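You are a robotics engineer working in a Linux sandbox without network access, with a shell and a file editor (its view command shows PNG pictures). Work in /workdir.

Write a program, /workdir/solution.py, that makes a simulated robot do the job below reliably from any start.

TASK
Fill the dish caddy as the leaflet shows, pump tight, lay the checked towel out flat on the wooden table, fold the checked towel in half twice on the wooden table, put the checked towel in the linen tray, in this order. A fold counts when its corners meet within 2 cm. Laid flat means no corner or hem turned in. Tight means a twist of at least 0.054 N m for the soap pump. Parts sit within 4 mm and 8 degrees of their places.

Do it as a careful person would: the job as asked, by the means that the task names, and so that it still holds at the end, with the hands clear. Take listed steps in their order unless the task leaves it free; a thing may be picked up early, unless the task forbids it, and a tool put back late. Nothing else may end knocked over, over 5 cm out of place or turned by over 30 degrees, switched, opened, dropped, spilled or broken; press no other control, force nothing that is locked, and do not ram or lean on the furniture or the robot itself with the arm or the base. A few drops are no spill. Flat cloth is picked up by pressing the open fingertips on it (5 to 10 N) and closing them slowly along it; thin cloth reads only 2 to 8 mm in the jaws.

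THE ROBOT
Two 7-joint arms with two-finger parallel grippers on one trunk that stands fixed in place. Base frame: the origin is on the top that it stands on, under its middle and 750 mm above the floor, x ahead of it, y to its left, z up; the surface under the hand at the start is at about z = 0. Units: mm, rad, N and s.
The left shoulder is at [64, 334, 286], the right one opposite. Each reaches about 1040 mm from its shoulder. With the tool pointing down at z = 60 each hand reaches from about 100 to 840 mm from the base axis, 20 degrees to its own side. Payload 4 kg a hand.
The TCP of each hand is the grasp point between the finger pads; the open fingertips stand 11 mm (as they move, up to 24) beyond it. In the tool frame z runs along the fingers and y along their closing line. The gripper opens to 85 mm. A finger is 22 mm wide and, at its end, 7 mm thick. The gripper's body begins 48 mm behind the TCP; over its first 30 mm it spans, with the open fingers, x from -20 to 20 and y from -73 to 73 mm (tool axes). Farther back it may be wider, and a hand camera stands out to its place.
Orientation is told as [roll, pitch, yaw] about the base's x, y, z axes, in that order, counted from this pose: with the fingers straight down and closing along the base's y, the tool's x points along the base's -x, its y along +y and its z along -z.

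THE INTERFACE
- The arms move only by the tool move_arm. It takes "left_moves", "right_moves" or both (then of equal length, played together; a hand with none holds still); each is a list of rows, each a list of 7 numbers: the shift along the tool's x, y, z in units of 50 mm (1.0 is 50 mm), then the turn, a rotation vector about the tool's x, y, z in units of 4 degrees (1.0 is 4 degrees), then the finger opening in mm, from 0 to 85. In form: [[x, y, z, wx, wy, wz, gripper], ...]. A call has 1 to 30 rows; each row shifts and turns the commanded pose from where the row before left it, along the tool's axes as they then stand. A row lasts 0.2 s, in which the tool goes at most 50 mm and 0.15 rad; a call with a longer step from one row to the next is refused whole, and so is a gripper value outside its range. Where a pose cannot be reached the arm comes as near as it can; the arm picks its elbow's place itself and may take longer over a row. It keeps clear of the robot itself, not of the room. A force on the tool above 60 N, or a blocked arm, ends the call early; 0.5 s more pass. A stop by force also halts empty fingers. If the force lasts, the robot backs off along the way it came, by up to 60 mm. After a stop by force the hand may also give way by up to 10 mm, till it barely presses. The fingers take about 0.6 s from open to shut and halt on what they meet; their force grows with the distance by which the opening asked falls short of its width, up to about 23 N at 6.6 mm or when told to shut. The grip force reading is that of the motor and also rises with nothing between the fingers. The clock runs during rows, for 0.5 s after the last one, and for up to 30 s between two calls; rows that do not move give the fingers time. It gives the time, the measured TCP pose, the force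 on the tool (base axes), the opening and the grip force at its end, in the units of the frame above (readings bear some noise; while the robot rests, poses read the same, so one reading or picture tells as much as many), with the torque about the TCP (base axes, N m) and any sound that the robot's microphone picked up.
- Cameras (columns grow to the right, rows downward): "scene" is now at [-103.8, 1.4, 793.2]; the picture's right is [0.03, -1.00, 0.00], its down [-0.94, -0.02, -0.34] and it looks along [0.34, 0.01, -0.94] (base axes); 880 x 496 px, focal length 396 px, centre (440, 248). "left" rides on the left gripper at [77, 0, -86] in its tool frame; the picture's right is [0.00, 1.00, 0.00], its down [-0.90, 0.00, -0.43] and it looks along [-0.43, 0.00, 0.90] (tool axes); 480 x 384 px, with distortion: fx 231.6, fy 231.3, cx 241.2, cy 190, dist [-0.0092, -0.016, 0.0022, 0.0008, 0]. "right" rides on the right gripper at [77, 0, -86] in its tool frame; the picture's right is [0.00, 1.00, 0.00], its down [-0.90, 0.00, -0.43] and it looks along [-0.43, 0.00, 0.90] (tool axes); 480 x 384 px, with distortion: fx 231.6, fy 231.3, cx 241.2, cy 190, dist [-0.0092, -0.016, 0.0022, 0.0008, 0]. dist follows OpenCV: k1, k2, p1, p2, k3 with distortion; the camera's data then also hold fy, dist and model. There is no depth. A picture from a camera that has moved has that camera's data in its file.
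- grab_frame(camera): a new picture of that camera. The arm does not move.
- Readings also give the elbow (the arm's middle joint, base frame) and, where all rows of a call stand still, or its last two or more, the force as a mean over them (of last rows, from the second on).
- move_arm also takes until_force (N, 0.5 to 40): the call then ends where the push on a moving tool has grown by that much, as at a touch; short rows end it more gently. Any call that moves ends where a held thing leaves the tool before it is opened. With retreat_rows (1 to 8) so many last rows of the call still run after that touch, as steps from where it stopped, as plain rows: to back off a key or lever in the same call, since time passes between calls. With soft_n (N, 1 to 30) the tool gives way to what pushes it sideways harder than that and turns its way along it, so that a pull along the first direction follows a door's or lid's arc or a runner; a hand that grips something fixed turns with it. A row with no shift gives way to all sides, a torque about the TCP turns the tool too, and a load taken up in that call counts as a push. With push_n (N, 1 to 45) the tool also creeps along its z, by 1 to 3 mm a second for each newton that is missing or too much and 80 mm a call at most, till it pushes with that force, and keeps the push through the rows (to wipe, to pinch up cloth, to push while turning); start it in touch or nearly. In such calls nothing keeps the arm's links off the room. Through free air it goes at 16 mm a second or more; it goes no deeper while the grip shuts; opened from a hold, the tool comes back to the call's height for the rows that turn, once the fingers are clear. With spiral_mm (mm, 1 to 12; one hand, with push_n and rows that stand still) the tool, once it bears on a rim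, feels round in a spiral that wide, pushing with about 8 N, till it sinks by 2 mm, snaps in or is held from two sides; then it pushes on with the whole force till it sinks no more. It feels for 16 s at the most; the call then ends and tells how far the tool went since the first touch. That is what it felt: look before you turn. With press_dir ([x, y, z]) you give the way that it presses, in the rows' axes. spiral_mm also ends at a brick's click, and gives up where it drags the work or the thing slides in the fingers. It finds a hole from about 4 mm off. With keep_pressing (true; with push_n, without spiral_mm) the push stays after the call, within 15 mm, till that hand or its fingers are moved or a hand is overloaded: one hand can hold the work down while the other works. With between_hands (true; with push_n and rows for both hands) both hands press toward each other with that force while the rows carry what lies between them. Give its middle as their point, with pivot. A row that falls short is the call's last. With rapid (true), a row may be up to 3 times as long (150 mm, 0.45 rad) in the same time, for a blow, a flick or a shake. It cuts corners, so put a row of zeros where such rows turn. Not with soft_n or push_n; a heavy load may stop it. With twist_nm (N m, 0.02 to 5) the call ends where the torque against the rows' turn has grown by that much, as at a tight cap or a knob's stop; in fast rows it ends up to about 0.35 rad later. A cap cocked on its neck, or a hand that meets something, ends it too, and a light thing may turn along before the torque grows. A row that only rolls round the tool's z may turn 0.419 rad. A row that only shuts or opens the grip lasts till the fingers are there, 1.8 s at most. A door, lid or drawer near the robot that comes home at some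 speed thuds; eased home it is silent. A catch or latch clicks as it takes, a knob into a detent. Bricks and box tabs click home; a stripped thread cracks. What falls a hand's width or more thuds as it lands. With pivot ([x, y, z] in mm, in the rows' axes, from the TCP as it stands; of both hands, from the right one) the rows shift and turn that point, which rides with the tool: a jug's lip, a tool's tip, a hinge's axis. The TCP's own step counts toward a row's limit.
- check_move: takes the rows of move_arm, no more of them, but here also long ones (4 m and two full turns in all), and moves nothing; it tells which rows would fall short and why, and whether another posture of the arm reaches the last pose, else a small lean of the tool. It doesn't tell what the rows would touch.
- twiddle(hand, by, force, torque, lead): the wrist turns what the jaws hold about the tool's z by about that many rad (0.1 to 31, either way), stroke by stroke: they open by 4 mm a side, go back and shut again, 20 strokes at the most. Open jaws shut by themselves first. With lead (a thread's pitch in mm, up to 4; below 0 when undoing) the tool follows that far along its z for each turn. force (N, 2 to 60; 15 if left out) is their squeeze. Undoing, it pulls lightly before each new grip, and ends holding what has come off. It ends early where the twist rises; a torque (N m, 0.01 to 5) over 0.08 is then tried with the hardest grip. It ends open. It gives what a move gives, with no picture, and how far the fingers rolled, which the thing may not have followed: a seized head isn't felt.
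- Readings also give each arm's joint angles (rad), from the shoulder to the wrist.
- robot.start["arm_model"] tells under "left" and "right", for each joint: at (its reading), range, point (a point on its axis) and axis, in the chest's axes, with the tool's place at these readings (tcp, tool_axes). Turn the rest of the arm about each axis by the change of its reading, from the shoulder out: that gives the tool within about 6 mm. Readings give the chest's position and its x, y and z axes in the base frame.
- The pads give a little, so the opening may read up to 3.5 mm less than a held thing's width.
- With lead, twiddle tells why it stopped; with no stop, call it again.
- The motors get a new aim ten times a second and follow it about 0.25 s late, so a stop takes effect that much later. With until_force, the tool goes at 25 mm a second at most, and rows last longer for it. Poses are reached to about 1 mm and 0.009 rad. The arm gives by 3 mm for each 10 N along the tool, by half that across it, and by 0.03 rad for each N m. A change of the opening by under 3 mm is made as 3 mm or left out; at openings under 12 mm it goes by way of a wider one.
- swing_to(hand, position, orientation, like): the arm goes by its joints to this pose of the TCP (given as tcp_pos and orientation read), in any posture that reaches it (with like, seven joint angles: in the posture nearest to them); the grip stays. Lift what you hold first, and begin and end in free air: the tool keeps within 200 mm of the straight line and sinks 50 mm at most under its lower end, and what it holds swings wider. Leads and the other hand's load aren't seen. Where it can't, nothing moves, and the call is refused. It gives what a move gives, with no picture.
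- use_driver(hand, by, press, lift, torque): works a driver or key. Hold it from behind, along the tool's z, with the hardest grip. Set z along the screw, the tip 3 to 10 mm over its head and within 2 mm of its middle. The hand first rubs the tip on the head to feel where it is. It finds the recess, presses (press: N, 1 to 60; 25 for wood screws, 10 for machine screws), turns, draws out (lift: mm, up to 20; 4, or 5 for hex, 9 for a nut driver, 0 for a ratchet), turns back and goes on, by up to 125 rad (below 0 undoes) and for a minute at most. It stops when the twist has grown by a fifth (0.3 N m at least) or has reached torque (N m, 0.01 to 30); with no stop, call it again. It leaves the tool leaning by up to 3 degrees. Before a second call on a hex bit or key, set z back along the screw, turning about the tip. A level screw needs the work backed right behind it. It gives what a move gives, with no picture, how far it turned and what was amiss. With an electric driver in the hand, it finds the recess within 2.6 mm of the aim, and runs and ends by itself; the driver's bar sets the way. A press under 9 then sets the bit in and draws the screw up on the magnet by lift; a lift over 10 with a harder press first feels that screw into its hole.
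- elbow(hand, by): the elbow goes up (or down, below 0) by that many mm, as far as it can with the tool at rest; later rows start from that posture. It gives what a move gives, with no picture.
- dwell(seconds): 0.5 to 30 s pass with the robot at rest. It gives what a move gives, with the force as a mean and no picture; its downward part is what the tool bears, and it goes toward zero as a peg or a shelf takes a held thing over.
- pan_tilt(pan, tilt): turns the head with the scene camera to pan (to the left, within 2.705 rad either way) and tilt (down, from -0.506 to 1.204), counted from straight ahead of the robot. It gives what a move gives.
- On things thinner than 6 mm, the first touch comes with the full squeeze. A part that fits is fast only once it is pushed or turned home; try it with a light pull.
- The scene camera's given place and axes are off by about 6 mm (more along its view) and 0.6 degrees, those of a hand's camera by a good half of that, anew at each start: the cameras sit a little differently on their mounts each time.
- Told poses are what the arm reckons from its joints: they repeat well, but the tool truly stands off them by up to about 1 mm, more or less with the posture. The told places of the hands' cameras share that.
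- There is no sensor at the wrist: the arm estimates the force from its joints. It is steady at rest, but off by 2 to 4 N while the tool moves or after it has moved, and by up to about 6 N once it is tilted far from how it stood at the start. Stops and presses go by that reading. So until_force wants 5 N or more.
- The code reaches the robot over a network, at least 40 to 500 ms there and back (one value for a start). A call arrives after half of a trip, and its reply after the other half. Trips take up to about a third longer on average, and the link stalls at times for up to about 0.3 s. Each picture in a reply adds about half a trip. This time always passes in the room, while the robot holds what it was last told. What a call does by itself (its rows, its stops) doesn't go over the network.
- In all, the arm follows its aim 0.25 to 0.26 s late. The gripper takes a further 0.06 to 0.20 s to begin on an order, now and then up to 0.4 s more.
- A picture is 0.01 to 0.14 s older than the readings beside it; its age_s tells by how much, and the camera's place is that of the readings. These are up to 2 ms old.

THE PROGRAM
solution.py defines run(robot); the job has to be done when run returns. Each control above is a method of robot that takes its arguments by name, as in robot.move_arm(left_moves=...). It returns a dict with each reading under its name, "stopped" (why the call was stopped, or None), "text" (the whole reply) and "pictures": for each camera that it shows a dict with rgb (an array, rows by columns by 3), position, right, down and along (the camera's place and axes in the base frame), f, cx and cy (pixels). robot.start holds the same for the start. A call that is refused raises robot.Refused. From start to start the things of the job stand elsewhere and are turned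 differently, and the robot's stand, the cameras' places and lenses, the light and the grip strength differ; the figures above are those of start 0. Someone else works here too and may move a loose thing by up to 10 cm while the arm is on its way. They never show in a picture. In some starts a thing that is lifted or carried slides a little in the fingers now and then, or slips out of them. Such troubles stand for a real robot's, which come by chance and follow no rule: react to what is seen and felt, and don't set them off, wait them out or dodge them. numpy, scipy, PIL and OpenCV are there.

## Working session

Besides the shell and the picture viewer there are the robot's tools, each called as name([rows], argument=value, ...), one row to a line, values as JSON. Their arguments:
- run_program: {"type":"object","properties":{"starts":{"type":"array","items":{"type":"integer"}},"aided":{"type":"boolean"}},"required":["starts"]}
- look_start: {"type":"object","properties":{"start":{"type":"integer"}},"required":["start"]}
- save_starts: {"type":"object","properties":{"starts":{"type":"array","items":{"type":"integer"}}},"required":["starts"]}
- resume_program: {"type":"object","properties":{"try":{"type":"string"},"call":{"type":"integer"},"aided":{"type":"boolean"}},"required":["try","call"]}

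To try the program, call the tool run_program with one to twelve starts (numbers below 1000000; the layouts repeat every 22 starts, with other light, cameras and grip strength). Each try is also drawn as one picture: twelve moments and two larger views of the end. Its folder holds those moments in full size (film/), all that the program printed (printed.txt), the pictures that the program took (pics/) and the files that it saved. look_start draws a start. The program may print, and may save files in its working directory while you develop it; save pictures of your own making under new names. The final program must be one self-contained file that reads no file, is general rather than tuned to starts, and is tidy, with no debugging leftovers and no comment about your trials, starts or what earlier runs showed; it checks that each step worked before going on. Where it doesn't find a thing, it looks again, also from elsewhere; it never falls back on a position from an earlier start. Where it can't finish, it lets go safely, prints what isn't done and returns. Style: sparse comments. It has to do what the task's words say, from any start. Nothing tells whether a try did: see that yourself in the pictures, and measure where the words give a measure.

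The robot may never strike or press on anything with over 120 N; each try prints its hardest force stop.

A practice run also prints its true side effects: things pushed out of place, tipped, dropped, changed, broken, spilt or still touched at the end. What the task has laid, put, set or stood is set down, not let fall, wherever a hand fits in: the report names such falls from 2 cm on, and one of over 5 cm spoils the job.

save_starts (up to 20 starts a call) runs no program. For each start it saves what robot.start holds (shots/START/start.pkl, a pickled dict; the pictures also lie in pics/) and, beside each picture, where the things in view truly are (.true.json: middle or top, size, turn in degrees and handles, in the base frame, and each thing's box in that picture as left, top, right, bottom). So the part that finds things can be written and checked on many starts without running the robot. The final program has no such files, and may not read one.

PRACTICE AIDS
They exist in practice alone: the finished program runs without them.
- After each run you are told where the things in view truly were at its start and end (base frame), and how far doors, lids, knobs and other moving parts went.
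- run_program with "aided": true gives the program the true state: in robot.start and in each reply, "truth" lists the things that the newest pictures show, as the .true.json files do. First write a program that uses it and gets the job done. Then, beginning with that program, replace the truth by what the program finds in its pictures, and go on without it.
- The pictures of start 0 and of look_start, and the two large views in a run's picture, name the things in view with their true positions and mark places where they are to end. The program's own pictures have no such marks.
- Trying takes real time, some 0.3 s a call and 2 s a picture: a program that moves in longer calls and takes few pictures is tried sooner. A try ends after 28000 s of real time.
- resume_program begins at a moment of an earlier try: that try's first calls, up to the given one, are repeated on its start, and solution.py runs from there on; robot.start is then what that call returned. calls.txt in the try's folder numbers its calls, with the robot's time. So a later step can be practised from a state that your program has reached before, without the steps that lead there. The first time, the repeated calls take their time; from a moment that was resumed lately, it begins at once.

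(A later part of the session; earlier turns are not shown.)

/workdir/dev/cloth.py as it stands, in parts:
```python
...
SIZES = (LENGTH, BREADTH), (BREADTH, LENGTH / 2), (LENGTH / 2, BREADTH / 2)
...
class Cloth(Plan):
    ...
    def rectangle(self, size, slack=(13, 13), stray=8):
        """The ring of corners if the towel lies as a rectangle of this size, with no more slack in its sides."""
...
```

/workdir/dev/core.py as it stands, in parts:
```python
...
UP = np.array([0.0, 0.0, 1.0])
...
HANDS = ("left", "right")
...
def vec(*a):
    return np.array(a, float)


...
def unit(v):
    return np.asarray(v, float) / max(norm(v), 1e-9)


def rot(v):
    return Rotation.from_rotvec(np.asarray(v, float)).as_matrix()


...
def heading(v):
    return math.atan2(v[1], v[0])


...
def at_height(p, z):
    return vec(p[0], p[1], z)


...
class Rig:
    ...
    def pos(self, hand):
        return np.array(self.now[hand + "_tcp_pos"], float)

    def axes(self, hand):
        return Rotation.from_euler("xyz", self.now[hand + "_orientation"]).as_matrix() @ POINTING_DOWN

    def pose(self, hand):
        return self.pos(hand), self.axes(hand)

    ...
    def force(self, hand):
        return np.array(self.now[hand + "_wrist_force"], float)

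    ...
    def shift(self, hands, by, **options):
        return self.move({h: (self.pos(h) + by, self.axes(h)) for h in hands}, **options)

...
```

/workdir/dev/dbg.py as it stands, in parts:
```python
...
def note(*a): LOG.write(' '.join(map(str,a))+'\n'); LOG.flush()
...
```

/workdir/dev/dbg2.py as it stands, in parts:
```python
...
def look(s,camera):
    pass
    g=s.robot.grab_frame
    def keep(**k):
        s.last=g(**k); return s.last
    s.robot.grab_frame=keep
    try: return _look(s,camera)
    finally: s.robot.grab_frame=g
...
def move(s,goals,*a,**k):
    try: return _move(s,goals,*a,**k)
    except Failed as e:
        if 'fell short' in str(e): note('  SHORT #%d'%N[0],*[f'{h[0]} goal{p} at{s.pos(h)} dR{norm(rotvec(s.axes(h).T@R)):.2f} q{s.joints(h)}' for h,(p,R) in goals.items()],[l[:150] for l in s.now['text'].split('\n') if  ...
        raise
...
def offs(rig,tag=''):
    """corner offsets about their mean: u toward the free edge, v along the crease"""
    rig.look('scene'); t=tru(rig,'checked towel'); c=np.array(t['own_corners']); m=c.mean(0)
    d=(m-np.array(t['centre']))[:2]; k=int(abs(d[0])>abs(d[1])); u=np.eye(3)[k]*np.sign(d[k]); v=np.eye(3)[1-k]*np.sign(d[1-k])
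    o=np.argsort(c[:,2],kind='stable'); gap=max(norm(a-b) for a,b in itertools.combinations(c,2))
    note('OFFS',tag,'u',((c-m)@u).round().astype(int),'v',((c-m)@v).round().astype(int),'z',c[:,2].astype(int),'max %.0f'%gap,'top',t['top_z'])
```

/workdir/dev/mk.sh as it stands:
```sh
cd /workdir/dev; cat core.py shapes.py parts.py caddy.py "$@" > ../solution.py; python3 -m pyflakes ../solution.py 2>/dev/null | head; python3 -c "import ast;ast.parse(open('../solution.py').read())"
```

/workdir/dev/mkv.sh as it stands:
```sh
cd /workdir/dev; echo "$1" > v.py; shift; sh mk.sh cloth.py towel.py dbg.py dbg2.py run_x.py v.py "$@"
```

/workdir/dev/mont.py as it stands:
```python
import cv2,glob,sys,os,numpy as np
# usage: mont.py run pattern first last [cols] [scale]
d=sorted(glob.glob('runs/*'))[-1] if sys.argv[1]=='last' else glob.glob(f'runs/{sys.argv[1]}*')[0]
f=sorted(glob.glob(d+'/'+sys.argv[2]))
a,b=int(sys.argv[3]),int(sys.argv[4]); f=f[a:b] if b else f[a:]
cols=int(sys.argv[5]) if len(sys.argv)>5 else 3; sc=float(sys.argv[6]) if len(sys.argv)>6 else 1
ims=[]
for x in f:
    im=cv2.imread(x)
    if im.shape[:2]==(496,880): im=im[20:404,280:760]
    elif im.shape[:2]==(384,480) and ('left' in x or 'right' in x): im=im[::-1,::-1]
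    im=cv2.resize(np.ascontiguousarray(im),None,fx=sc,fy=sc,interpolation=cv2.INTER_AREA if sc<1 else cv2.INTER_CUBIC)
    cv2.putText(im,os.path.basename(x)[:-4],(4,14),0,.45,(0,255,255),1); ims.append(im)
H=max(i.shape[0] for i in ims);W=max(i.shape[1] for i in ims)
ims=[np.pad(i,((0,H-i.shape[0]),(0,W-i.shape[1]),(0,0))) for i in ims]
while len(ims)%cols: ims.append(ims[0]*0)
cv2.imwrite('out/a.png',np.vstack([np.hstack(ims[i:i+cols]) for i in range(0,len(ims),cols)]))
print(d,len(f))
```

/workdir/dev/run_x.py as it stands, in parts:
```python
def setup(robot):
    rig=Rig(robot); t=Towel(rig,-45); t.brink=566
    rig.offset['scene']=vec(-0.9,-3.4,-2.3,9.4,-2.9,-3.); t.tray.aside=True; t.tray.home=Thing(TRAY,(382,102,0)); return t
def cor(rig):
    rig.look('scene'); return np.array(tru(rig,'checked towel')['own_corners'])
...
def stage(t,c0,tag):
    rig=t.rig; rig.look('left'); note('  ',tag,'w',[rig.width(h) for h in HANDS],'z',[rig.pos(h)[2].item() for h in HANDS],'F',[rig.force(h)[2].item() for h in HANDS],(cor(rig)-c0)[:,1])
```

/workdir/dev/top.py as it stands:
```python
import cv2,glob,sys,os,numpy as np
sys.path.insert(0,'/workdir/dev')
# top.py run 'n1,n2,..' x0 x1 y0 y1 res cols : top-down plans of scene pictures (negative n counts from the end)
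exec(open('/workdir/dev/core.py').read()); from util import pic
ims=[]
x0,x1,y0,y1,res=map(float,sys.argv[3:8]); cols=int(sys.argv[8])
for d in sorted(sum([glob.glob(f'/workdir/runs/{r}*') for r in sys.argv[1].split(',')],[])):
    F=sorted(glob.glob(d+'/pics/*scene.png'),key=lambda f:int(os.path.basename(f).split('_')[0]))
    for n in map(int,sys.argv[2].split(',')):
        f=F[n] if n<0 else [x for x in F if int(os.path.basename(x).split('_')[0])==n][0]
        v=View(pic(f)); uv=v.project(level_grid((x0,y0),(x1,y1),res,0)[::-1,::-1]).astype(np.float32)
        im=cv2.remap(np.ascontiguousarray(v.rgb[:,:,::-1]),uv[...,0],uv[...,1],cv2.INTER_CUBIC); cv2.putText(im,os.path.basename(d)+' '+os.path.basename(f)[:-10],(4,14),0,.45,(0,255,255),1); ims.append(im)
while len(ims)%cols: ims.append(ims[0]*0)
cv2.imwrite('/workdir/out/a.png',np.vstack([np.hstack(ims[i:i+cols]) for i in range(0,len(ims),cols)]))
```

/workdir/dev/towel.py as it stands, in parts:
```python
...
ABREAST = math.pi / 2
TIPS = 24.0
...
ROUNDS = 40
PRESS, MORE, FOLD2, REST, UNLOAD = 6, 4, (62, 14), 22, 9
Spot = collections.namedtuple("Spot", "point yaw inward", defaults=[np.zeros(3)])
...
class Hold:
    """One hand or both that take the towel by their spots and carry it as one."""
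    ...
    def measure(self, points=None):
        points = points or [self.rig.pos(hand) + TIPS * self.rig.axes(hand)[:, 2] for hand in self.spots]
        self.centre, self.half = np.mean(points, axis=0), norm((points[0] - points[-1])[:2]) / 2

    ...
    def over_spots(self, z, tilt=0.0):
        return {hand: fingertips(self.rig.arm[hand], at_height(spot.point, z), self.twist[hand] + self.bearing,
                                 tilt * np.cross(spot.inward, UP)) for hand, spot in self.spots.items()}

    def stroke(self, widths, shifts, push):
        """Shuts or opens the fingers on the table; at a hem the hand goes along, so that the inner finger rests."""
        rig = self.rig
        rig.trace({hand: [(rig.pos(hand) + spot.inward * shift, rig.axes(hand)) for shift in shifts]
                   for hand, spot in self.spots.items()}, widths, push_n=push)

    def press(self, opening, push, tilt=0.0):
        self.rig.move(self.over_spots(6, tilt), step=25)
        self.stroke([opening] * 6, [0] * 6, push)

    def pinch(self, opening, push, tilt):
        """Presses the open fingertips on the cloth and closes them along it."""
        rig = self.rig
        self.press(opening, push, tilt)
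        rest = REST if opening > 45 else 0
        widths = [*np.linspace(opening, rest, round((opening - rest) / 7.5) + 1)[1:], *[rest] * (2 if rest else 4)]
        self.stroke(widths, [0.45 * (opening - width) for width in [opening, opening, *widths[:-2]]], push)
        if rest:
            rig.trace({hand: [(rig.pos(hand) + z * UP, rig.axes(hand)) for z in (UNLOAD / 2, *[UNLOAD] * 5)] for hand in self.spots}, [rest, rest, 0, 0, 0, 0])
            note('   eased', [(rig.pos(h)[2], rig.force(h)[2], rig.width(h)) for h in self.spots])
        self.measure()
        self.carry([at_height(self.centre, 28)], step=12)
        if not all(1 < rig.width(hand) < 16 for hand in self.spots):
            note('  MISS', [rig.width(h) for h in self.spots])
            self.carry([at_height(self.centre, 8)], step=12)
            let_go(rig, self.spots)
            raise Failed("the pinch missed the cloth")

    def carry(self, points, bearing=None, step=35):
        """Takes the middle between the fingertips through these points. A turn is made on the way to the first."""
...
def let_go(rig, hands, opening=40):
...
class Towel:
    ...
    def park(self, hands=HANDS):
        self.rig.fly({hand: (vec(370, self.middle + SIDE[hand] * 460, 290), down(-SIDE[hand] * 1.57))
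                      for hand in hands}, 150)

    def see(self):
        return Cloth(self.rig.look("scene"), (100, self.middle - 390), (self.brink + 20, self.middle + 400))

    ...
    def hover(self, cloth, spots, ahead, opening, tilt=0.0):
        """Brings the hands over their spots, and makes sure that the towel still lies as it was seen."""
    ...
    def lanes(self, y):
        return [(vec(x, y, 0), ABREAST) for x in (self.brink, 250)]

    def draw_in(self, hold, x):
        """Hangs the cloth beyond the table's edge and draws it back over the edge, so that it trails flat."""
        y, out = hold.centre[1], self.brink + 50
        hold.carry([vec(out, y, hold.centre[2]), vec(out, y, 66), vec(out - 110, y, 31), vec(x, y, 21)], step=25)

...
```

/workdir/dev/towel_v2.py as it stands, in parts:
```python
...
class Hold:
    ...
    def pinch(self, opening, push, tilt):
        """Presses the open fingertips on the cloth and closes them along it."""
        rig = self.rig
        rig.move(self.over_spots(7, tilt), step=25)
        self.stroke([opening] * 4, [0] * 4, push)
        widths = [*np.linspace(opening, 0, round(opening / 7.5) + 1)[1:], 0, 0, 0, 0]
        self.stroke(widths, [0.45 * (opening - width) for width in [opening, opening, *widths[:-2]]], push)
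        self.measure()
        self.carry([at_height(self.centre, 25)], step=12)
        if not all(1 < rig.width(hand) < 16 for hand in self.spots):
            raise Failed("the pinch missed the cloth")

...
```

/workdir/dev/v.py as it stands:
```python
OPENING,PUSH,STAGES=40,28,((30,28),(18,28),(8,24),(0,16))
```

```bash
cd /workdir/runs; ls | tail -22 | tr '\n' ' '; for n in 055 056 057 058 059 060 061 062; do echo "== $n"; grep -v '^chk\|^moved? 0.00\|^see\|^rect' ${n}*/log.txt | cut -c1-220; done; grep '^see' 048*/log.txt | tail -6 | cut -c1-260
```

```text
041_start0 042_start0 043_start0 044_start0 045_start0 046_start0 047_start0 048_start0 049_start0 050_start0 051_start0 052_start0 053_start0 054_start0 055_start0 056_start0 057_start0 058_start0 059_start0 060_start0 061_start0 062_start0 == 055
pinch #12 l[520. -44.] y90 w39.6/0.1 r[292. -44.] y90 w39.9/0.0
== 056
   stroke [-0.3  1.1] -> [11.9 11. ] z [23.6 23.4] w [41.1, 40.8]
   stroke [11.9 11. ] -> [ 8.7 11.9] z [25.9 25.7] w [2.7, 2.7]
pinch #9 l[516. -44.] y90 w2.7/2.7 r[296. -44.] y90 w2.7/22.4
  pinched [[519, -214, 1], [519, 116, 1], [523, 119, 4], [526, -200, 8]]
  hang [[467, -308, 5], [382, -237, 1], [464, -122, 71], [492, -125, 79]]
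OFFS   laid u [ -94 -128  109  114] v [ 53  35 -73 -16] z [-76 -52   1   6] max 266 top 27.0
OFFS fold2 u [ -94 -128  109  114] v [ 49  36 -71 -14] z [-77 -52   1   6] max 265 top 29.0
== 057
VAR (76, 14)
>> fold #2
pinch #9 l[508. -44.] y180 w3.9/22.6 r[304. -44.] y180 w3.6/22.9
hang z [33. 63. 69. 69.]
OFFS  u [ 28  -9 -16  -3] v [-14   0   7   7] z [ 1  6  1 10] max 49 top 24.0
== 058
VAR (50, 14)
>> fold #2
pinch #9 l[508. -44.] y180 w2.4/22.9 r[304. -44.] y180 w2.1/22.9
hang z [ 3.  1. 50. 49.]
OFFS  u [-166 -107  139  135] v [ 37  30 -38 -30] z [-73 -81   1   7] max 323 top 25.0
== 059
   closed w [87.9, 87.9] z [-13.3, -13.8] F [24.1, 23.8] [ 27. -33. -35.  30.]
   closed w [87.9, 87.9] z [-13.3, -13.8] F [24.0, 23.9] [ 27. -33. -35.  30.]
== 060
   closed w [49.2, 49.2] z [23.4, 22.6] F [15.8, 12.4] [  9. -11. -11.   9.]
   closed w [24.9, 24.9] z [26.3, 25.7] F [15.3, 15.1] [ 20. -24. -25.  20.]
== 061
   closed w [49.5, 48.9] z [23.4, 22.8] F [14.6, 14.7] [  8. -11. -11.   8.]
   closed w [24.3, 25.2] z [26.2, 25.5] F [14.5, 15.4] [ 20. -23. -24.  20.]
   raised w [26.1, 26.1] z [32.0, 32.5] F [-1.3, 1.5] [ 21. -23. -23.  21.]
   shut w [3.6, 10.5] z [32.1, 32.5] F [-1.3, 1.9] [ 21. -28. -33.  32.]
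  hang [26. 61. 64. 65.]
OFFS fold2 u [ 30 -12 -14  -4] v [-10  -2  -2  14] z [1 2 1 9] max 44 top 22.0
== 062
   closed w [31.5, 28.8] z [25.2, 25.1] F [27.3, 26.5] [ 3. -9. -9.  3.]
   closed w [17.1, 16.5] z [26.0, 25.9] F [27.2, 27.9] [  3. -11. -18.   4.]
   closed w [3.3, 7.5] z [26.2, 26.0] F [23.2, 25.9] [  1. -11. -20.  13.]
   closed w [2.4, 2.7] z [26.2, 26.0] F [16.2, 16.0] [  1. -10. -19.  13.]
  hang [14.  1. 48. 50.]
OFFS fold2 u [ -87 -133  109  112] v [ 54  24 -41 -37] z [-58 -78   1   6] max 266 top 27.0
see #27 t523 a0.96 [[227, -299], [556, -285], [564, 161], [231, 183]] TRUE [[228, 183, 4], [560, 162, 6], [559, -286, 4], [225, -303, 5]] 0.95 22.0
see #44 t559 a1.00 [[221, -288], [550, -282], [543, 205], [212, 194]] TRUE [[209, 195, 5], [540, 205, 6], [553, -286, 3], [219, -292, 6]] 1.0 9.0
see #60 t599 a0.51 [[287, -211], [521, -209], [527, 123], [284, 123]] TRUE [[520, -214, 1], [523, 120, 1], [526, 124, 4], [524, -208, 8]] 0.52 13.0 GAPS [10, 6]
see #77 t645 a0.24 [[368, -349], [523, -359], [515, -111], [355, -109]] TRUE [[524, -119, 3], [524, -128, 3], [512, -115, 1], [510, -108, 11]] 0.26 27.0 GAPS [9, 13, 20, 18, 26, 12]
see #96 t680 a0.24 [[368, -349], [524, -359], [515, -111], [356, -109]] TRUE [[524, -119, 3], [524, -128, 3], [512, -115, 1], [510, -108, 11]] 0.26 27.0 GAPS [9, 13, 20, 18, 26, 12]
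see #114 t721 a0.29 [[501, 25]] TRUE [[489, 13, 5], [482, 34, 7], [500, 38, 5], [496, 25, 11]] 0.26 30.0 GAPS [22, 27, 15, 19, 17, 15]
```

```bash
cd /workdir/dev; python3 - <<'E'
import re
s=open('towel.py').read()
a=s.index("        rest = REST if opening > 45 else 0"); b=s.index("        self.measure()\n        self.carry([at_height(self.centre, 28)]")
s=s[:a]+"""        widths = [*np.linspace(opening, 0, round(opening / 7.5) + 1)[1:], 0, 0, 0, 0]
        self.stroke(widths, [0.45 * (opening - width) for width in [opening, opening, *widths[:-2]]], push)
"""+s[b:]
s=s.replace("PRESS, MORE, FOLD2, REST, UNLOAD = 6, 4, (62, 14), 22, 9","PRESS, MORE, FOLD2 = 6, 4, (62, 14)")
open('towel.py','w').write(s)
E
cat > e2.py <<'E'
def run(robot):
    t=setup(robot); rig=t.rig; y=t.middle-185; drop=164
    t.park(); cloth=t.see(); ring=cloth.rectangle(SIZES[1],(25,25),14)
    near, far = sorted(((ring[0] + ring[1]) / 2, (ring[2] + ring[3]) / 2), key=lambda p: p[0] + 0.5 * p[1]); way=unit(far-near)
    note('near far',near,far); c0=cor(rig)
    hold=t.hover(cloth,{"left": Spot(far - INB * way, heading(way)), "right": Spot(near + INA * way, heading(way))},t.lanes(y),38)
    peel=Hold(rig,{"left": Spot(far - 16 * way, heading(way))}); peel.twist={'left':hold.twist['left']+hold.bearing}
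    rig.look('left'); peel.pinch(38,8,0); note((cor(rig)-c0).tolist())
    peel.carry([peel.centre-BACK*way, at_height(peel.centre-BACK*way,12)],step=15); let_go(rig,['left'],38)
    rig.move(hold.over_spots(60)); rig.look('left'); note((cor(rig)-c0).tolist())
    hold.pinch(38,8,0); rig.look('left'); note((cor(rig)-c0).tolist())
    hold.half+=1
    hold.carry([at_height(hold.centre, drop + 36)], step=25)
    hold.carry([vec(480, y, drop + 36)], ABREAST, step=25); note('  hang',cor(rig).tolist()); rig.look('left')
    t.draw_in(hold, t.brink - drop - 5)
    hold.carry([vec(t.brink - drop - 25, y, 11)], step=8)
    let_go(rig, HANDS); rig.look('left'); t.park(); offs(rig,'fold2')
E
sh mkv.sh "INB,INA,BACK=10,20,35" e2.py; cat hc.py
```

```text
import cv2,glob,sys,numpy as np
f=sorted(glob.glob(f'/workdir/runs/{sys.argv[1]}*/pics/*{sys.argv[2]}.png')); x0,x1,y0,y1=map(int,sys.argv[3:7]); sc=float(sys.argv[7]); cols=int(sys.argv[8])
ims=[cv2.resize(cv2.imread(x)[y0:y1,x0:x1][::-1,::-1],None,fx=sc,fy=sc,interpolation=cv2.INTER_CUBIC) for x in f]
while len(ims)%cols: ims.append(ims[0]*0)
cv2.imwrite('/workdir/out/a.png',np.vstack([np.hstack(ims[i:i+cols]) for i in range(0,len(ims),cols)]))
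```

resume_program(try="048_start0", call=307, aided=true)

```text
start 0: the program crashed; ended at 641 s after 25 calls; force stops 0; side effects: towel tray was pushed out of place; picture: runs/063_start0/film.png
truly, at the start (base frame, mm): drip cup middle [484.0, -642.0, 23.0], turned -109.0 degrees; palm brush middle [516.0, -540.0, 41.0], turned -167.0 degrees; dish sponge middle [353.0, -680.0, 32.0], turned -57.0 degrees; soap flask middle [346.0, -587.0, 57.0], turned 87.0 degrees; soap pump middle [433.0, -488.0, 20.0], turned -148.0 degrees; checked towel middle [363.0, -236.0, 21.0], its own corners [[432.0, -297.0, 1.0], [440.0, -201.0, 21.0], [220.0, -204.0, 1.0], [291.0, -288.0, 1.0]], 20% lying open; wooden table top [165.0, -230.0, 0.0], turned -90.0 degrees; towel tray top [382.0, 102.0, 4.0], turned 89.0 degrees; linen tray middle [382.0, 102.0, 14.0], turned 89.0 degrees; caddy board middle [365.0, -560.0, 35.0], turned 90.0 degrees; dish caddy middle [260.0, -560.0, 22.0], turned 90.0 degrees
truly, at the end (base frame, mm): palm brush middle [516.0, -540.0, 41.0], turned -167.0 degrees; soap pump middle [433.0, -488.0, 20.0], turned -148.0 degrees; checked towel middle [405.0, -52.0, 5.0], its own corners [[506.0, -220.0, 1.0], [531.0, 98.0, 1.0], [541.0, 76.0, 4.0], [518.0, -193.0, 10.0]], 46% lying open; wooden table top [165.0, -230.0, 0.0], turned -90.0 degrees; linen tray middle [386.0, 370.0, 14.0], turned 90.0 degrees
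Traceback (most recent call last):
  File "solution.py", line 1971, in run
    hold.pinch(38,8,0); rig.look('left'); note((cor(rig)-c0).tolist())
    ~~~~~~~~~~^^^^^^^^
  File "solution.py", line 1885, in pinch
    try: return _pinch(s,*a)
                ~~~~~~^^^^^^
  File "solution.py", line 1531, in pinch
    raise Failed("the pinch missed the cloth")
<run_path>.Failed: the pinch missed the cloth
```

```bash
cd /workdir; grep -v '^chk\|^moved? 0.00\|^see\|^rect' runs/063*/log.txt | cut -c1-220; python3 dev/hc.py 063 left 60 420 60 384 1.1 3
```

```text
near far [283.5 -44.    2. ] [528.1 -44.1   2. ]
pinch #11 l[512. -44.] y180 w2.4/22.5
[[4.0, 6.0, 0.0], [4.0, -6.0, 0.0], [13.0, -22.0, 1.0], [11.0, 17.0, 1.0]]
[[4.0, 6.0, 0.0], [3.0, -6.0, 0.0], [12.0, -31.0, 0.0], [10.0, 29.0, 2.0]]
  MISS [0.0, 5.1]
pinch #25 l[518. -44.] y180 w39.9/0.0 r[304. -44.] y180 w39.9/0.1
```

View /workdir/out/a.png

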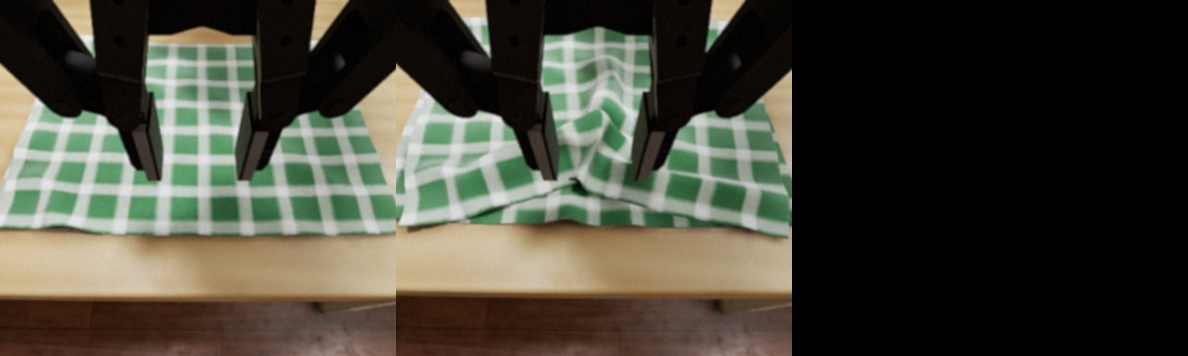

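```bash
cd /workdir/dev; cat > e2.py <<'E'
def run(robot):
    t=setup(robot); rig=t.rig; y=t.middle-185; drop=164
    t.park(); cloth=t.see(); ring=cloth.rectangle(SIZES[1],(25,25),14)
    near, far = sorted(((ring[0] + ring[1]) / 2, (ring[2] + ring[3]) / 2), key=lambda p: p[0] + 0.5 * p[1]); way=unit(far-near)
    note('near far',near,far); c0=cor(rig)
    hold=t.hover(cloth,{"left": Spot(far - INB * way, heading(way)), "right": Spot(near + INA * way, heading(way))},t.lanes(y),38)
    peel=Hold(rig,{"left": Spot(far - 16 * way, heading(way))}); peel.twist={'left':hold.twist['left']+hold.bearing}
    peel.pinch(38,8,0); note((cor(rig)-c0).tolist())
    peel.carry([peel.centre-BACK*way, at_height(peel.centre-BACK*way,12)],step=15); let_go(rig,['left'],38)
    rig.move(hold.over_spots(60)); rig.look('left'); note((cor(rig)-c0).tolist())
    hold.press(38,8); stage(t,c0,'pressed')
    for ws in ([30,23,23,23],[15,15,15],[7,0,0,0,0]):
        hold.stroke(ws,[0]*len(ws),8); stage(t,c0,'closed')
    hold.measure(); hold.carry([at_height(hold.centre,28)],step=12); stage(t,c0,'up')
    hold.half+=1
    hold.carry([at_height(hold.centre, drop + 36)], step=25)
    hold.carry([vec(480, y, drop + 36)], ABREAST, step=25); note('  hang',cor(rig).tolist()); rig.look('left')
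    t.draw_in(hold, t.brink - drop - 5)
    hold.carry([vec(t.brink - drop - 25, y, 11)], step=8)
    let_go(rig, HANDS); rig.look('left'); t.park(); offs(rig,'fold2')
E
sh mkv.sh "INB,INA,BACK=14,20,40" e2.py
```

```text
(no output)
```

resume_program(try="048_start0", call=307, aided=true)

```text
start 0: the program ran to its end; ended at 660 s after 45 calls; force stops 0; side effects: towel tray was pushed out of place; picture: runs/064_start0/film.png
truly, at the start (base frame, mm): drip cup middle [484.0, -642.0, 23.0], turned -109.0 degrees; palm brush middle [516.0, -540.0, 41.0], turned -167.0 degrees; dish sponge middle [353.0, -680.0, 32.0], turned -57.0 degrees; soap flask middle [346.0, -587.0, 57.0], turned 87.0 degrees; soap pump middle [433.0, -488.0, 20.0], turned -148.0 degrees; checked towel middle [363.0, -236.0, 21.0], its own corners [[432.0, -297.0, 1.0], [440.0, -201.0, 21.0], [220.0, -204.0, 1.0], [291.0, -288.0, 1.0]], 20% lying open; wooden table top [165.0, -230.0, 0.0], turned -90.0 degrees; towel tray top [382.0, 102.0, 4.0], turned 89.0 degrees; linen tray middle [382.0, 102.0, 14.0], turned 89.0 degrees; caddy board middle [365.0, -560.0, 35.0], turned 90.0 degrees; dish caddy middle [260.0, -560.0, 22.0], turned 90.0 degrees
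truly, at the end (base frame, mm): drip cup middle [484.0, -642.0, 23.0], turned -109.0 degrees; palm brush middle [516.0, -540.0, 41.0], turned -167.0 degrees; dish sponge middle [353.0, -680.0, 32.0], turned -57.0 degrees; soap flask middle [346.0, -587.0, 57.0], turned 87.0 degrees; soap pump middle [433.0, -488.0, 20.0], turned -148.0 degrees; checked towel middle [499.0, -334.0, 6.0], its own corners [[615.0, -341.0, -56.0], [586.0, -395.0, -68.0], [592.0, -342.0, -28.0], [611.0, -322.0, -10.0]], 25% lying open; wooden table top [165.0, -230.0, 0.0], turned -90.0 degrees; towel tray top [386.0, 370.0, 4.0], turned 90.0 degrees; caddy board middle [365.0, -560.0, 35.0], turned 90.0 degrees; linen tray middle [386.0, 370.0, 14.0], turned 90.0 degrees; dish caddy middle [260.0, -560.0, 22.0], turned 90.0 degrees; caddy leaflet middle [35.0, -664.0, 133.0], turned 89.0 degrees
```

```bash
cd /workdir; grep -v '^chk\|^moved? 0.00\|^see\|^rect' runs/064*/log.txt | cut -c1-220; python3 dev/hc.py 064 left 120 360 110 330 1.25 4
```

```text
near far [283.5 -44.    2. ] [528.1 -44.1   2. ]
pinch #10 l[512. -44.] y180 w2.4/21.4
[[5.0, 6.0, 0.0], [4.0, -6.0, 0.0], [13.0, -22.0, 1.0], [12.0, 18.0, 1.0]]
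[[4.0, 6.0, 0.0], [3.0, -5.0, 0.0], [12.0, -32.0, 0.0], [10.0, 32.0, 1.0]]
   pressed w [39.3, 38.4] z [24.4, 24.7] F [7.4, 8.5] [  5.  -5. -32.  31.]
   closed w [20.4, 20.4] z [26.1, 26.1] F [8.2, 8.6] [  8. -11. -40.  33.]
   closed w [13.2, 13.5] z [26.3, 26.2] F [8.4, 7.8] [ 12. -14. -43.  34.]
   closed w [0.0, 2.1] z [26.2, 26.5] F [7.7, 8.1] [ 15. -19. -50.  35.]
   up w [0.0, 2.1] z [46.6, 50.1] F [-1.1, 0.7] [ 16. -19. -50.  36.]
  hang [[424.0, -317.0, 1.0], [345.0, -318.0, 1.0], [384.0, -298.0, 3.0], [439.0, -281.0, 3.0]]
OFFS fold2 u [ -9  45  -8 -28] v [ 14 -15  -9  10] z [-56 -68 -28 -10] max 97 top 47.0
```

View /workdir/out/a.png

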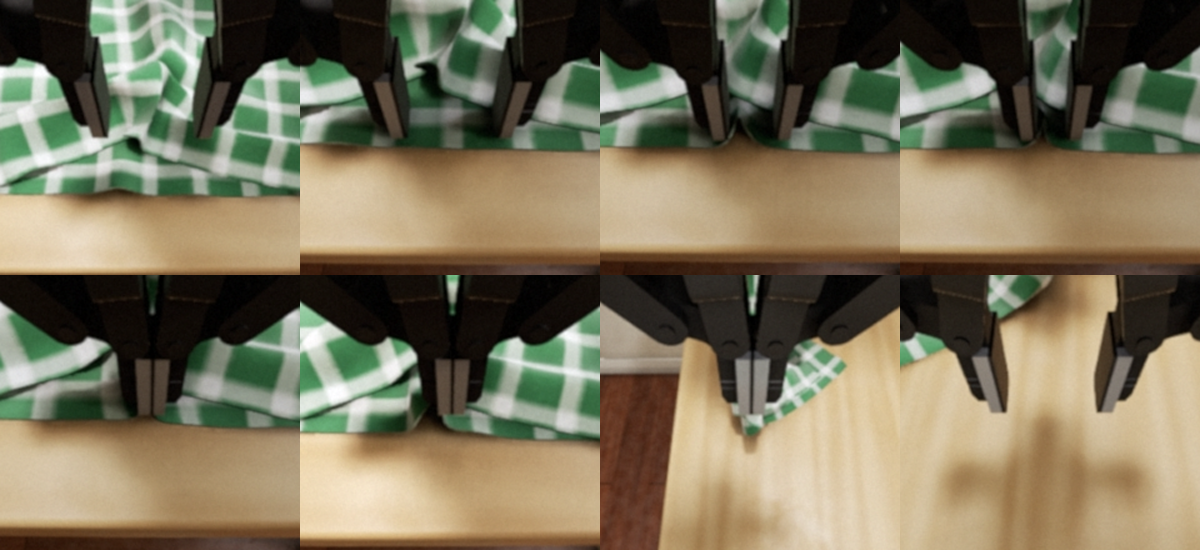

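```bash
cd /workdir/dev; sh mkv.sh "INB,INA,BACK=25,20,52" e2.py
```

```text
(no output)
```

resume_program(try="048_start0", call=307, aided=true)

```text
start 0: the program ran to its end; ended at 665 s after 45 calls; force stops 0; side effects: towel tray was pushed out of place; picture: runs/065_start0/film.png
truly, at the start (base frame, mm): drip cup middle [484.0, -642.0, 23.0], turned -109.0 degrees; palm brush middle [516.0, -540.0, 41.0], turned -167.0 degrees; dish sponge middle [353.0, -680.0, 32.0], turned -57.0 degrees; soap flask middle [346.0, -587.0, 57.0], turned 87.0 degrees; soap pump middle [433.0, -488.0, 20.0], turned -148.0 degrees; checked towel middle [363.0, -236.0, 21.0], its own corners [[432.0, -297.0, 1.0], [440.0, -201.0, 21.0], [220.0, -204.0, 1.0], [291.0, -288.0, 1.0]], 20% lying open; wooden table top [165.0, -230.0, 0.0], turned -90.0 degrees; towel tray top [382.0, 102.0, 4.0], turned 89.0 degrees; linen tray middle [382.0, 102.0, 14.0], turned 89.0 degrees; caddy board middle [365.0, -560.0, 35.0], turned 90.0 degrees; dish caddy middle [260.0, -560.0, 22.0], turned 90.0 degrees
truly, at the end (base frame, mm): drip cup middle [484.0, -642.0, 23.0], turned -109.0 degrees; palm brush middle [516.0, -540.0, 41.0], turned -167.0 degrees; dish sponge middle [353.0, -680.0, 32.0], turned -57.0 degrees; soap flask middle [346.0, -587.0, 57.0], turned 87.0 degrees; soap pump middle [433.0, -488.0, 20.0], turned -148.0 degrees; checked towel middle [448.0, -232.0, 5.0], its own corners [[523.0, -102.0, 7.0], [526.0, -112.0, 6.0], [520.0, -118.0, 1.0], [530.0, -127.0, 11.0]], 26% lying open; wooden table top [165.0, -230.0, 0.0], turned -90.0 degrees; towel tray top [386.0, 370.0, 4.0], turned 90.0 degrees; linen tray middle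 [386.0, 370.0, 14.0], turned 90.0 degrees; caddy board middle [365.0, -560.0, 35.0], turned 90.0 degrees; dish caddy middle [260.0, -560.0, 22.0], turned 90.0 degrees; caddy leaflet middle [35.0, -664.0, 133.0], turned 89.0 degrees
```

```bash
cd /workdir; grep -v '^chk\|^moved? 0.00\|^see\|^rect' runs/065*/log.txt | cut -c1-220; python3 dev/hc.py 065 left 120 360 110 330 1.25 4
```

```text
near far [283.5 -44.    2. ] [528.1 -44.1   2. ]
pinch #10 l[512. -44.] y180 w2.4/22.6
[[4.0, 6.0, 0.0], [4.0, -6.0, 0.0], [12.0, -21.0, 1.0], [11.0, 17.0, 1.0]]
[[4.0, 6.0, 0.0], [3.0, -5.0, 0.0], [9.0, -41.0, 0.0], [7.0, 38.0, 1.0]]
   pressed w [39.3, 38.4] z [23.9, 24.5] F [8.1, 9.1] [  5.  -4. -40.  37.]
   closed w [20.7, 21.9] z [25.4, 26.2] F [7.7, 7.0] [  7. -13. -47.  39.]
   closed w [12.9, 12.9] z [25.4, 26.3] F [8.6, 9.3] [ 11. -18. -49.  41.]
   closed w [6.9, 5.1] z [25.4, 26.1] F [7.2, 8.1] [ 14. -21. -50.  44.]
   up w [2.4, 2.1] z [45.3, 50.8] F [-1.3, 1.1] [ 24. -17. -45.  55.]
  hang [[488.0, -101.0, 51.0], [482.0, -110.0, 47.0], [478.0, -123.0, 52.0], [496.0, -120.0, 54.0]]
OFFS fold2 u [-2  1 -5  5] v [ 13   3  -3 -12] z [ 7  6  1 11] max 26 top 25.0
```

View /workdir/out/a.png

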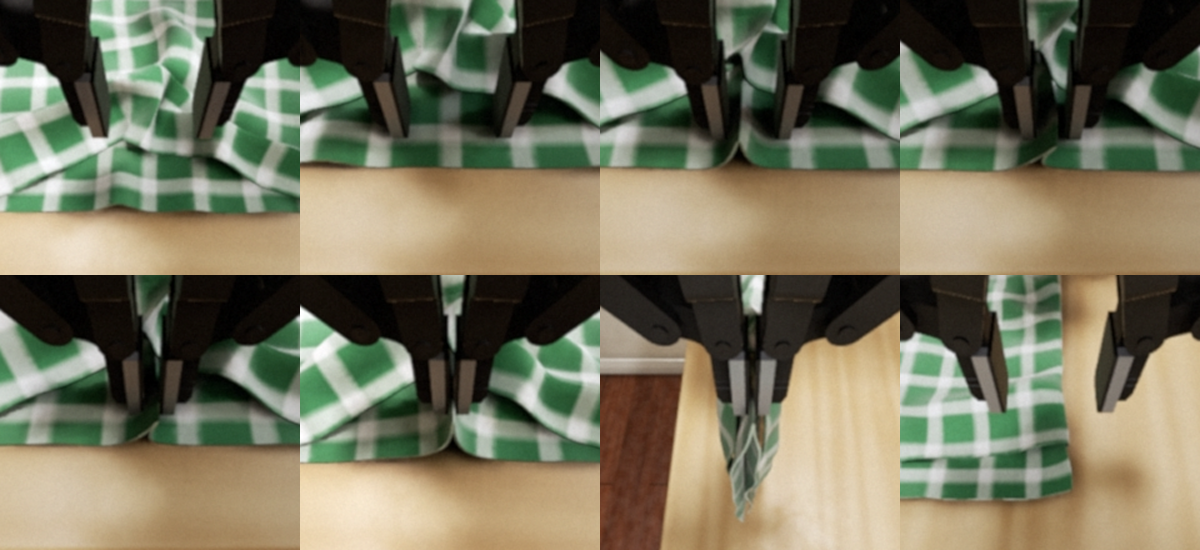

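```bash
cd /workdir; ls runs/065*/ runs/065*/film runs/065*/pics | tr '\n' ' '; python3 dev/top.py 065 -1 320 580 -400 -60 0.45 1; cp out/a.png out/b.png; python3 dev/mont.py 065 'film/*.png' 6 12 3 0.6
```

```text
runs/065_start0/: calls.txt film film.png log.txt pics printed.txt solution.py  runs/065_start0/film: 00_599s.png 01_599s.png 02_601s.png 03_606s.png 04_614s.png 05_621s.png 06_628s.png 07_630s.png 08_637s.png 09_640s.png 10_665s.png 11_665s.png  runs/065_start0/pics: 359_scene.json 359_scene.png 361_scene.json 361_scene.png 362_scene.json 362_scene.png 365_scene.json 365_scene.png 370_scene.json 370_scene.png 375_left.json 375_left.png 376_scene.json 376_scene.png 379_left.json 379_left.png 380_scene.json 380_scene.png 382_left.json 382_left.png 383_scene.json 383_scene.png 385_left.json 385_left.png 386_scene.json 386_scene.png 388_left.json 388_left.png 389_scene.json 389_scene.png 391_left.json 391_left.png 392_scene.json 392_scene.png 395_scene.json 395_scene.png 396_left.json 396_left.png 401_left.json 401_left.png 404_scene.json 404_scene.png runs/065_start0 6
```

View /workdir/out/b.png

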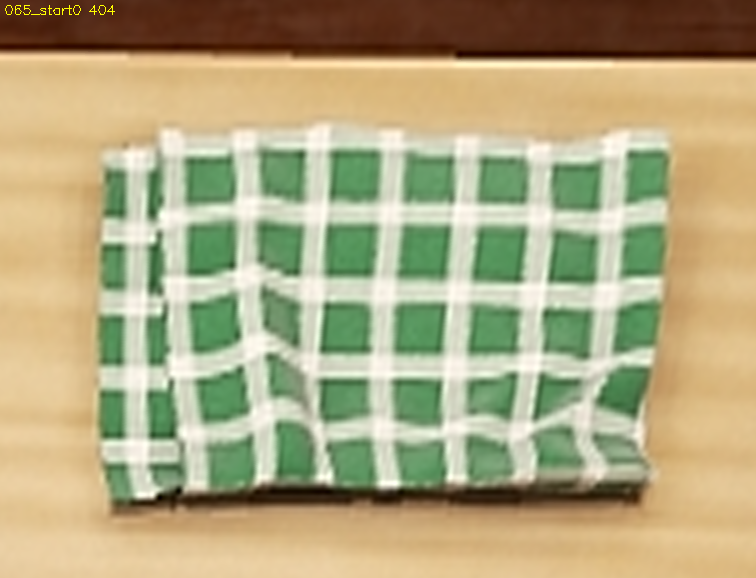

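View /workdir/out/a.png

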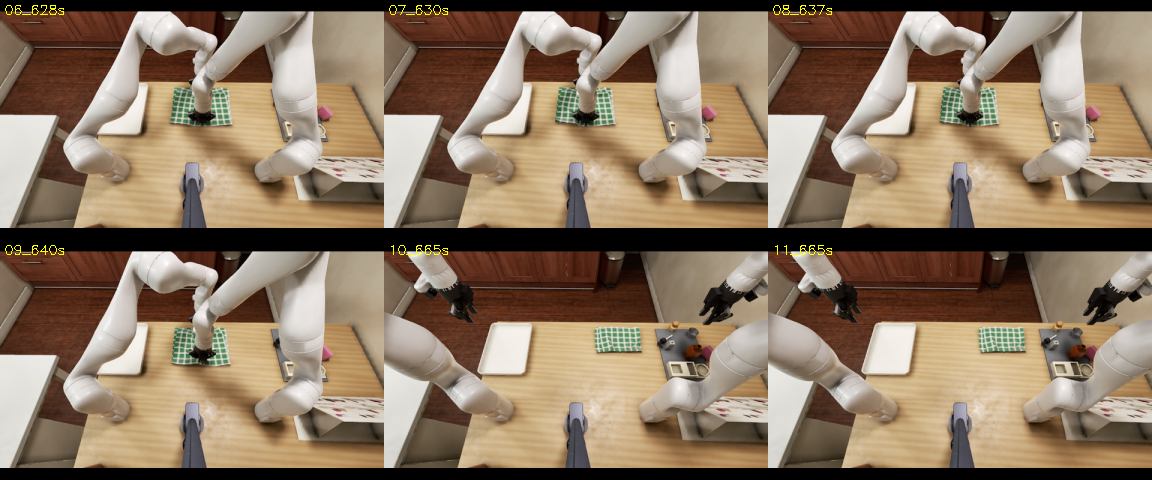

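```bash
cd /workdir/dev; sed -n '390,400p' ../runs/065*/calls.txt | cut -c1-100; cat >> run_x.py <<'E'
def rehold(rig):
    pts={h:rig.pos(h)+TIPS*rig.axes(h)[:,2] for h in HANDS}
    hold=Hold(rig,{h:Spot(pts[h],heading(-rig.axes(h)[:,0])) for h in HANDS}); hold.twist={h:heading(-rig.axes(h)[:,0])-hold.bearing for h in HANDS}
    hold.measure(); return hold
def rel(rig,tag):
    c=cor(rig); a,b=(rig.pos(h) for h in HANDS); v=unit(a-b); d=c-a; w=unit(np.cross(v,vec(1,0,0))); 
    note(tag,'v',(d@v).round(),'u',(d@w).round(),'x',d[:,0].round())
E
cat > e3.py <<'E'
def run(robot):
    t=setup(robot); rig=t.rig; y=t.middle-185; drop=164; hold=rehold(rig); rel(rig,'hang')
    P={h:rig.pose(h) for h in HANDS}; m=(P['left'][0]+P['right'][0])/2
    for a in (0.25,0.45,0):
        Q=rot([-a,0,0]); rig.move({h:(m+30*UP+Q@(P[h][0]-m),Q@P[h][1]) for h in HANDS},step=12); rel(rig,'tilt %.2f'%a)
    hold.carry([vec(480,y,drop+36)],ABREAST+SLANT,step=25)
    out=t.brink+70
    hold.carry([vec(out,y,hold.centre[2]),vec(out,y,66),vec(out-130,y,31),vec(t.brink-drop-25,y,21)],step=25)
    hold.carry([vec(t.brink - drop - 45, y, 11)], step=8)
    let_go(rig, HANDS); t.park(); note(cor(rig).tolist()); offs(rig,'fold2')
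E
sh mkv.sh "SLANT=-0.28" e3.py
```

```text
(no output)
```

resume_program(try="065_start0", call=395, aided=true)

```text
refused: call: 1 to 352 in that try
```

```bash
cd /workdir; grep -v '^chk\|^moved? 0.00\|^see\|^rect' runs/066*/log.txt | cut -c1-220
```

```text
grep: runs/066*/log.txt: No such file or directory
```

```bash
cd /workdir; tail -14 runs/065*/calls.txt | cut -c1-100
```

```text
339 639.4 s grab_frame
340 639.7 s grab_frame
341 642.0 s move_arm
342 646.3 s move_arm
343 646.5 s grab_frame
344 646.8 s grab_frame
345 652.3 s move_arm
346 653.6 s move_arm
347 656.5 s move_arm
348 657.9 s move_arm
349 658.1 s grab_frame
350 659.4 s move_arm
351 664.9 s move_arm
352 665.1 s grab_frame
```

resume_program(try="065_start0", call=343, aided=true)

```text
start 0: the program ran to its end; ended at 677 s after 16 calls; force stops 0; side effects: towel tray was pushed out of place; picture: runs/066_start0/film.png
truly, at the start (base frame, mm): drip cup middle [484.0, -642.0, 23.0], turned -109.0 degrees; palm brush middle [516.0, -540.0, 41.0], turned -167.0 degrees; dish sponge middle [353.0, -680.0, 32.0], turned -57.0 degrees; soap flask middle [346.0, -587.0, 57.0], turned 87.0 degrees; soap pump middle [433.0, -488.0, 20.0], turned -148.0 degrees; checked towel middle [363.0, -236.0, 21.0], its own corners [[432.0, -297.0, 1.0], [440.0, -201.0, 21.0], [220.0, -204.0, 1.0], [291.0, -288.0, 1.0]], 20% lying open; wooden table top [165.0, -230.0, 0.0], turned -90.0 degrees; towel tray top [382.0, 102.0, 4.0], turned 89.0 degrees; linen tray middle [382.0, 102.0, 14.0], turned 89.0 degrees; caddy board middle [365.0, -560.0, 35.0], turned 90.0 degrees; dish caddy middle [260.0, -560.0, 22.0], turned 90.0 degrees
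truly, at the end (base frame, mm): drip cup middle [484.0, -642.0, 23.0], turned -109.0 degrees; palm brush middle [516.0, -540.0, 41.0], turned -167.0 degrees; dish sponge middle [353.0, -680.0, 32.0], turned -57.0 degrees; soap flask middle [346.0, -587.0, 57.0], turned 87.0 degrees; soap pump middle [433.0, -488.0, 20.0], turned -148.0 degrees; checked towel middle [426.0, -249.0, 6.0], its own corners [[532.0, -145.0, 7.0], [533.0, -154.0, 6.0], [526.0, -159.0, 1.0], [532.0, -169.0, 11.0]], 26% lying open; wooden table top [165.0, -230.0, 0.0], turned -90.0 degrees; towel tray top [386.0, 370.0, 4.0], turned 90.0 degrees; caddy board middle [365.0, -560.0, 35.0], turned 90.0 degrees; linen tray middle [386.0, 370.0, 14.0], turned 90.0 degrees; dish caddy middle [260.0, -560.0, 22.0], turned 90.0 degrees; caddy leaflet middle [35.0, -664.0, 133.0], turned 89.0 degrees
```

```bash
cd /workdir; grep -v '^chk\|^moved? 0.00\|^see\|^rect' runs/066*/log.txt | cut -c1-220
```

```text
hang v [27. 18.  6.  8.] u [173. 177. 171. 170.] x [ 7.  2. -3. 14.]
tilt 0.25 v [30. 22.  9. 11.] u [173. 175. 171. 169.] x [ 6. -0. -5. 14.]
tilt 0.45 v [30. 24. 11. 12.] u [173. 175. 170. 169.] x [ 4. -2. -6. 12.]
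tilt 0.00 v [28. 19.  7. 10.] u [174. 177. 172. 170.] x [ 9.  4. -1. 17.]
[[532.0, -145.0, 7.0], [533.0, -154.0, 6.0], [526.0, -159.0, 1.0], [532.0, -169.0, 11.0]]
OFFS fold2 u [ 12   3  -2 -12] v [ 1  2 -5  1] z [ 7  6  1 11] max 24 top 26.0
```

```bash
cd /workdir/dev; cat > e3.py <<'E'
def run(robot):
    t=setup(robot); rig=t.rig; hold=rehold(rig); offs(rig,'laid')
    p=rig.pos('left'); yaw=heading(-rig.axes('left')[:,0]); v=vec(0,1,0)
    let_go(rig,['left'],26); offs(rig,'released')
    for dx in DX:
        one=Hold(rig,{'left':Spot(at_height(p,0)+vec(dx,-START,0),yaw,v)}); one.twist={'left':yaw}
        rig.grip['left']=14; rig.move(one.over_spots(60)); rig.move(one.over_spots(22))
        one.stroke([14]*7,[0]*7,PUSH); note('z',rig.pos('left'),rig.force('left'))
        one.stroke([14]*8,np.linspace(0,LONG,8),PUSH); rig.shift(['left'],50*UP); offs(rig,'stroked')
    let_go(rig,['right']); t.park(); note(cor(rig).tolist()); offs(rig,'fold2')
E
sh mkv.sh "DX,START,LONG,PUSH=(25,130),32,36,4" e3.py
```

```text
(no output)
```

resume_program(try="065_start0", call=347, aided=true)

```text
start 0: the program ran to its end; ended at 684 s after 20 calls; force stops 0; side effects: towel tray was pushed out of place; picture: runs/067_start0/film.png
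truly, at the start (base frame, mm): drip cup middle [484.0, -642.0, 23.0], turned -109.0 degrees; palm brush middle [516.0, -540.0, 41.0], turned -167.0 degrees; dish sponge middle [353.0, -680.0, 32.0], turned -57.0 degrees; soap flask middle [346.0, -587.0, 57.0], turned 87.0 degrees; soap pump middle [433.0, -488.0, 20.0], turned -148.0 degrees; checked towel middle [363.0, -236.0, 21.0], its own corners [[432.0, -297.0, 1.0], [440.0, -201.0, 21.0], [220.0, -204.0, 1.0], [291.0, -288.0, 1.0]], 20% lying open; wooden table top [165.0, -230.0, 0.0], turned -90.0 degrees; towel tray top [382.0, 102.0, 4.0], turned 89.0 degrees; linen tray middle [382.0, 102.0, 14.0], turned 89.0 degrees; caddy board middle [365.0, -560.0, 35.0], turned 90.0 degrees; dish caddy middle [260.0, -560.0, 22.0], turned 90.0 degrees
truly, at the end (base frame, mm): drip cup middle [484.0, -642.0, 23.0], turned -109.0 degrees; palm brush middle [516.0, -540.0, 41.0], turned -167.0 degrees; dish sponge middle [353.0, -680.0, 32.0], turned -57.0 degrees; soap flask middle [346.0, -587.0, 57.0], turned 87.0 degrees; soap pump middle [433.0, -488.0, 20.0], turned -148.0 degrees; checked towel middle [454.0, -201.0, 5.0], its own corners [[519.0, -65.0, 7.0], [523.0, -75.0, 5.0], [517.0, -82.0, 1.0], [526.0, -87.0, 11.0]], 26% lying open; wooden table top [165.0, -230.0, 0.0], turned -90.0 degrees; towel tray top [386.0, 370.0, 4.0], turned 90.0 degrees; caddy board middle [365.0, -560.0, 35.0], turned 90.0 degrees; linen tray middle [386.0, 370.0, 14.0], turned 90.0 degrees; dish caddy middle [260.0, -560.0, 22.0], turned 90.0 degrees; caddy leaflet middle [35.0, -664.0, 133.0], turned 89.0 degrees
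```

```bash
cd /workdir; grep -v '^chk\|^moved? 0.00\|^see\|^rect' runs/067*/log.txt | cut -c1-220; python3 dev/top.py 067 -1 320 580 -400 -60 0.7 1
```

```text
OFFS laid u [-2  1 -5  5] v [ 13   3  -3 -12] z [ 7  6  1 11] max 26 top 26.0
OFFS released u [-2  1 -5  5] v [ 13   3  -3 -12] z [ 7  6  1 11] max 26 top 26.0
z [ 402.7 -160.6   39.1] [0.5 0.2 1.1]
OFFS stroked u [-2  2 -4  4] v [ 13   2  -4 -11] z [ 6  5  1 11] max 25 top 23.0
z [ 506.5 -160.6   33. ] [ 1.2 -0.8  0.1]
OFFS stroked u [-2  2 -4  5] v [ 12   2  -5 -10] z [ 7  5  1 11] max 23 top 22.0
[[519.0, -65.0, 7.0], [523.0, -75.0, 5.0], [517.0, -82.0, 1.0], [526.0, -87.0, 11.0]]
OFFS fold2 u [-2  2 -4  5] v [ 12   2  -5 -10] z [ 7  5  1 11] max 23 top 22.0
```

View /workdir/out/a.png

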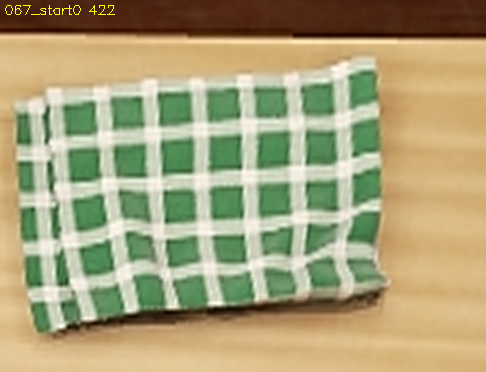

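```bash
cd /workdir/dev; sed -i 's/one.over_spots(22)/one.over_spots(13)/' e3.py; sh mkv.sh "DX,START,LONG,PUSH=(22,22),32,36,7" e3.py
```

```text
(no output)
```

resume_program(try="065_start0", call=347, aided=true)

```text
start 0: the program ran to its end; ended at 684 s after 20 calls; force stops 0; side effects: towel tray was pushed out of place; picture: runs/068_start0/film.png
truly, at the start (base frame, mm): drip cup middle [484.0, -642.0, 23.0], turned -109.0 degrees; palm brush middle [516.0, -540.0, 41.0], turned -167.0 degrees; dish sponge middle [353.0, -680.0, 32.0], turned -57.0 degrees; soap flask middle [346.0, -587.0, 57.0], turned 87.0 degrees; soap pump middle [433.0, -488.0, 20.0], turned -148.0 degrees; checked towel middle [363.0, -236.0, 21.0], its own corners [[432.0, -297.0, 1.0], [440.0, -201.0, 21.0], [220.0, -204.0, 1.0], [291.0, -288.0, 1.0]], 20% lying open; wooden table top [165.0, -230.0, 0.0], turned -90.0 degrees; towel tray top [382.0, 102.0, 4.0], turned 89.0 degrees; linen tray middle [382.0, 102.0, 14.0], turned 89.0 degrees; caddy board middle [365.0, -560.0, 35.0], turned 90.0 degrees; dish caddy middle [260.0, -560.0, 22.0], turned 90.0 degrees
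truly, at the end (base frame, mm): drip cup middle [484.0, -642.0, 23.0], turned -109.0 degrees; palm brush middle [516.0, -540.0, 41.0], turned -167.0 degrees; dish sponge middle [353.0, -680.0, 32.0], turned -57.0 degrees; soap flask middle [346.0, -587.0, 57.0], turned 87.0 degrees; soap pump middle [433.0, -488.0, 20.0], turned -148.0 degrees; checked towel middle [445.0, -173.0, 4.0], its own corners [[530.0, -48.0, 7.0], [532.0, -59.0, 5.0], [526.0, -65.0, 1.0], [535.0, -74.0, 11.0]], 26% lying open; wooden table top [165.0, -230.0, 0.0], turned -90.0 degrees; towel tray top [386.0, 370.0, 4.0], turned 90.0 degrees; linen tray middle [386.0, 370.0, 14.0], turned 90.0 degrees; caddy board middle [365.0, -560.0, 35.0], turned 90.0 degrees; dish caddy middle [260.0, -560.0, 22.0], turned 90.0 degrees; caddy leaflet middle [35.0, -664.0, 133.0], turned 89.0 degrees
```

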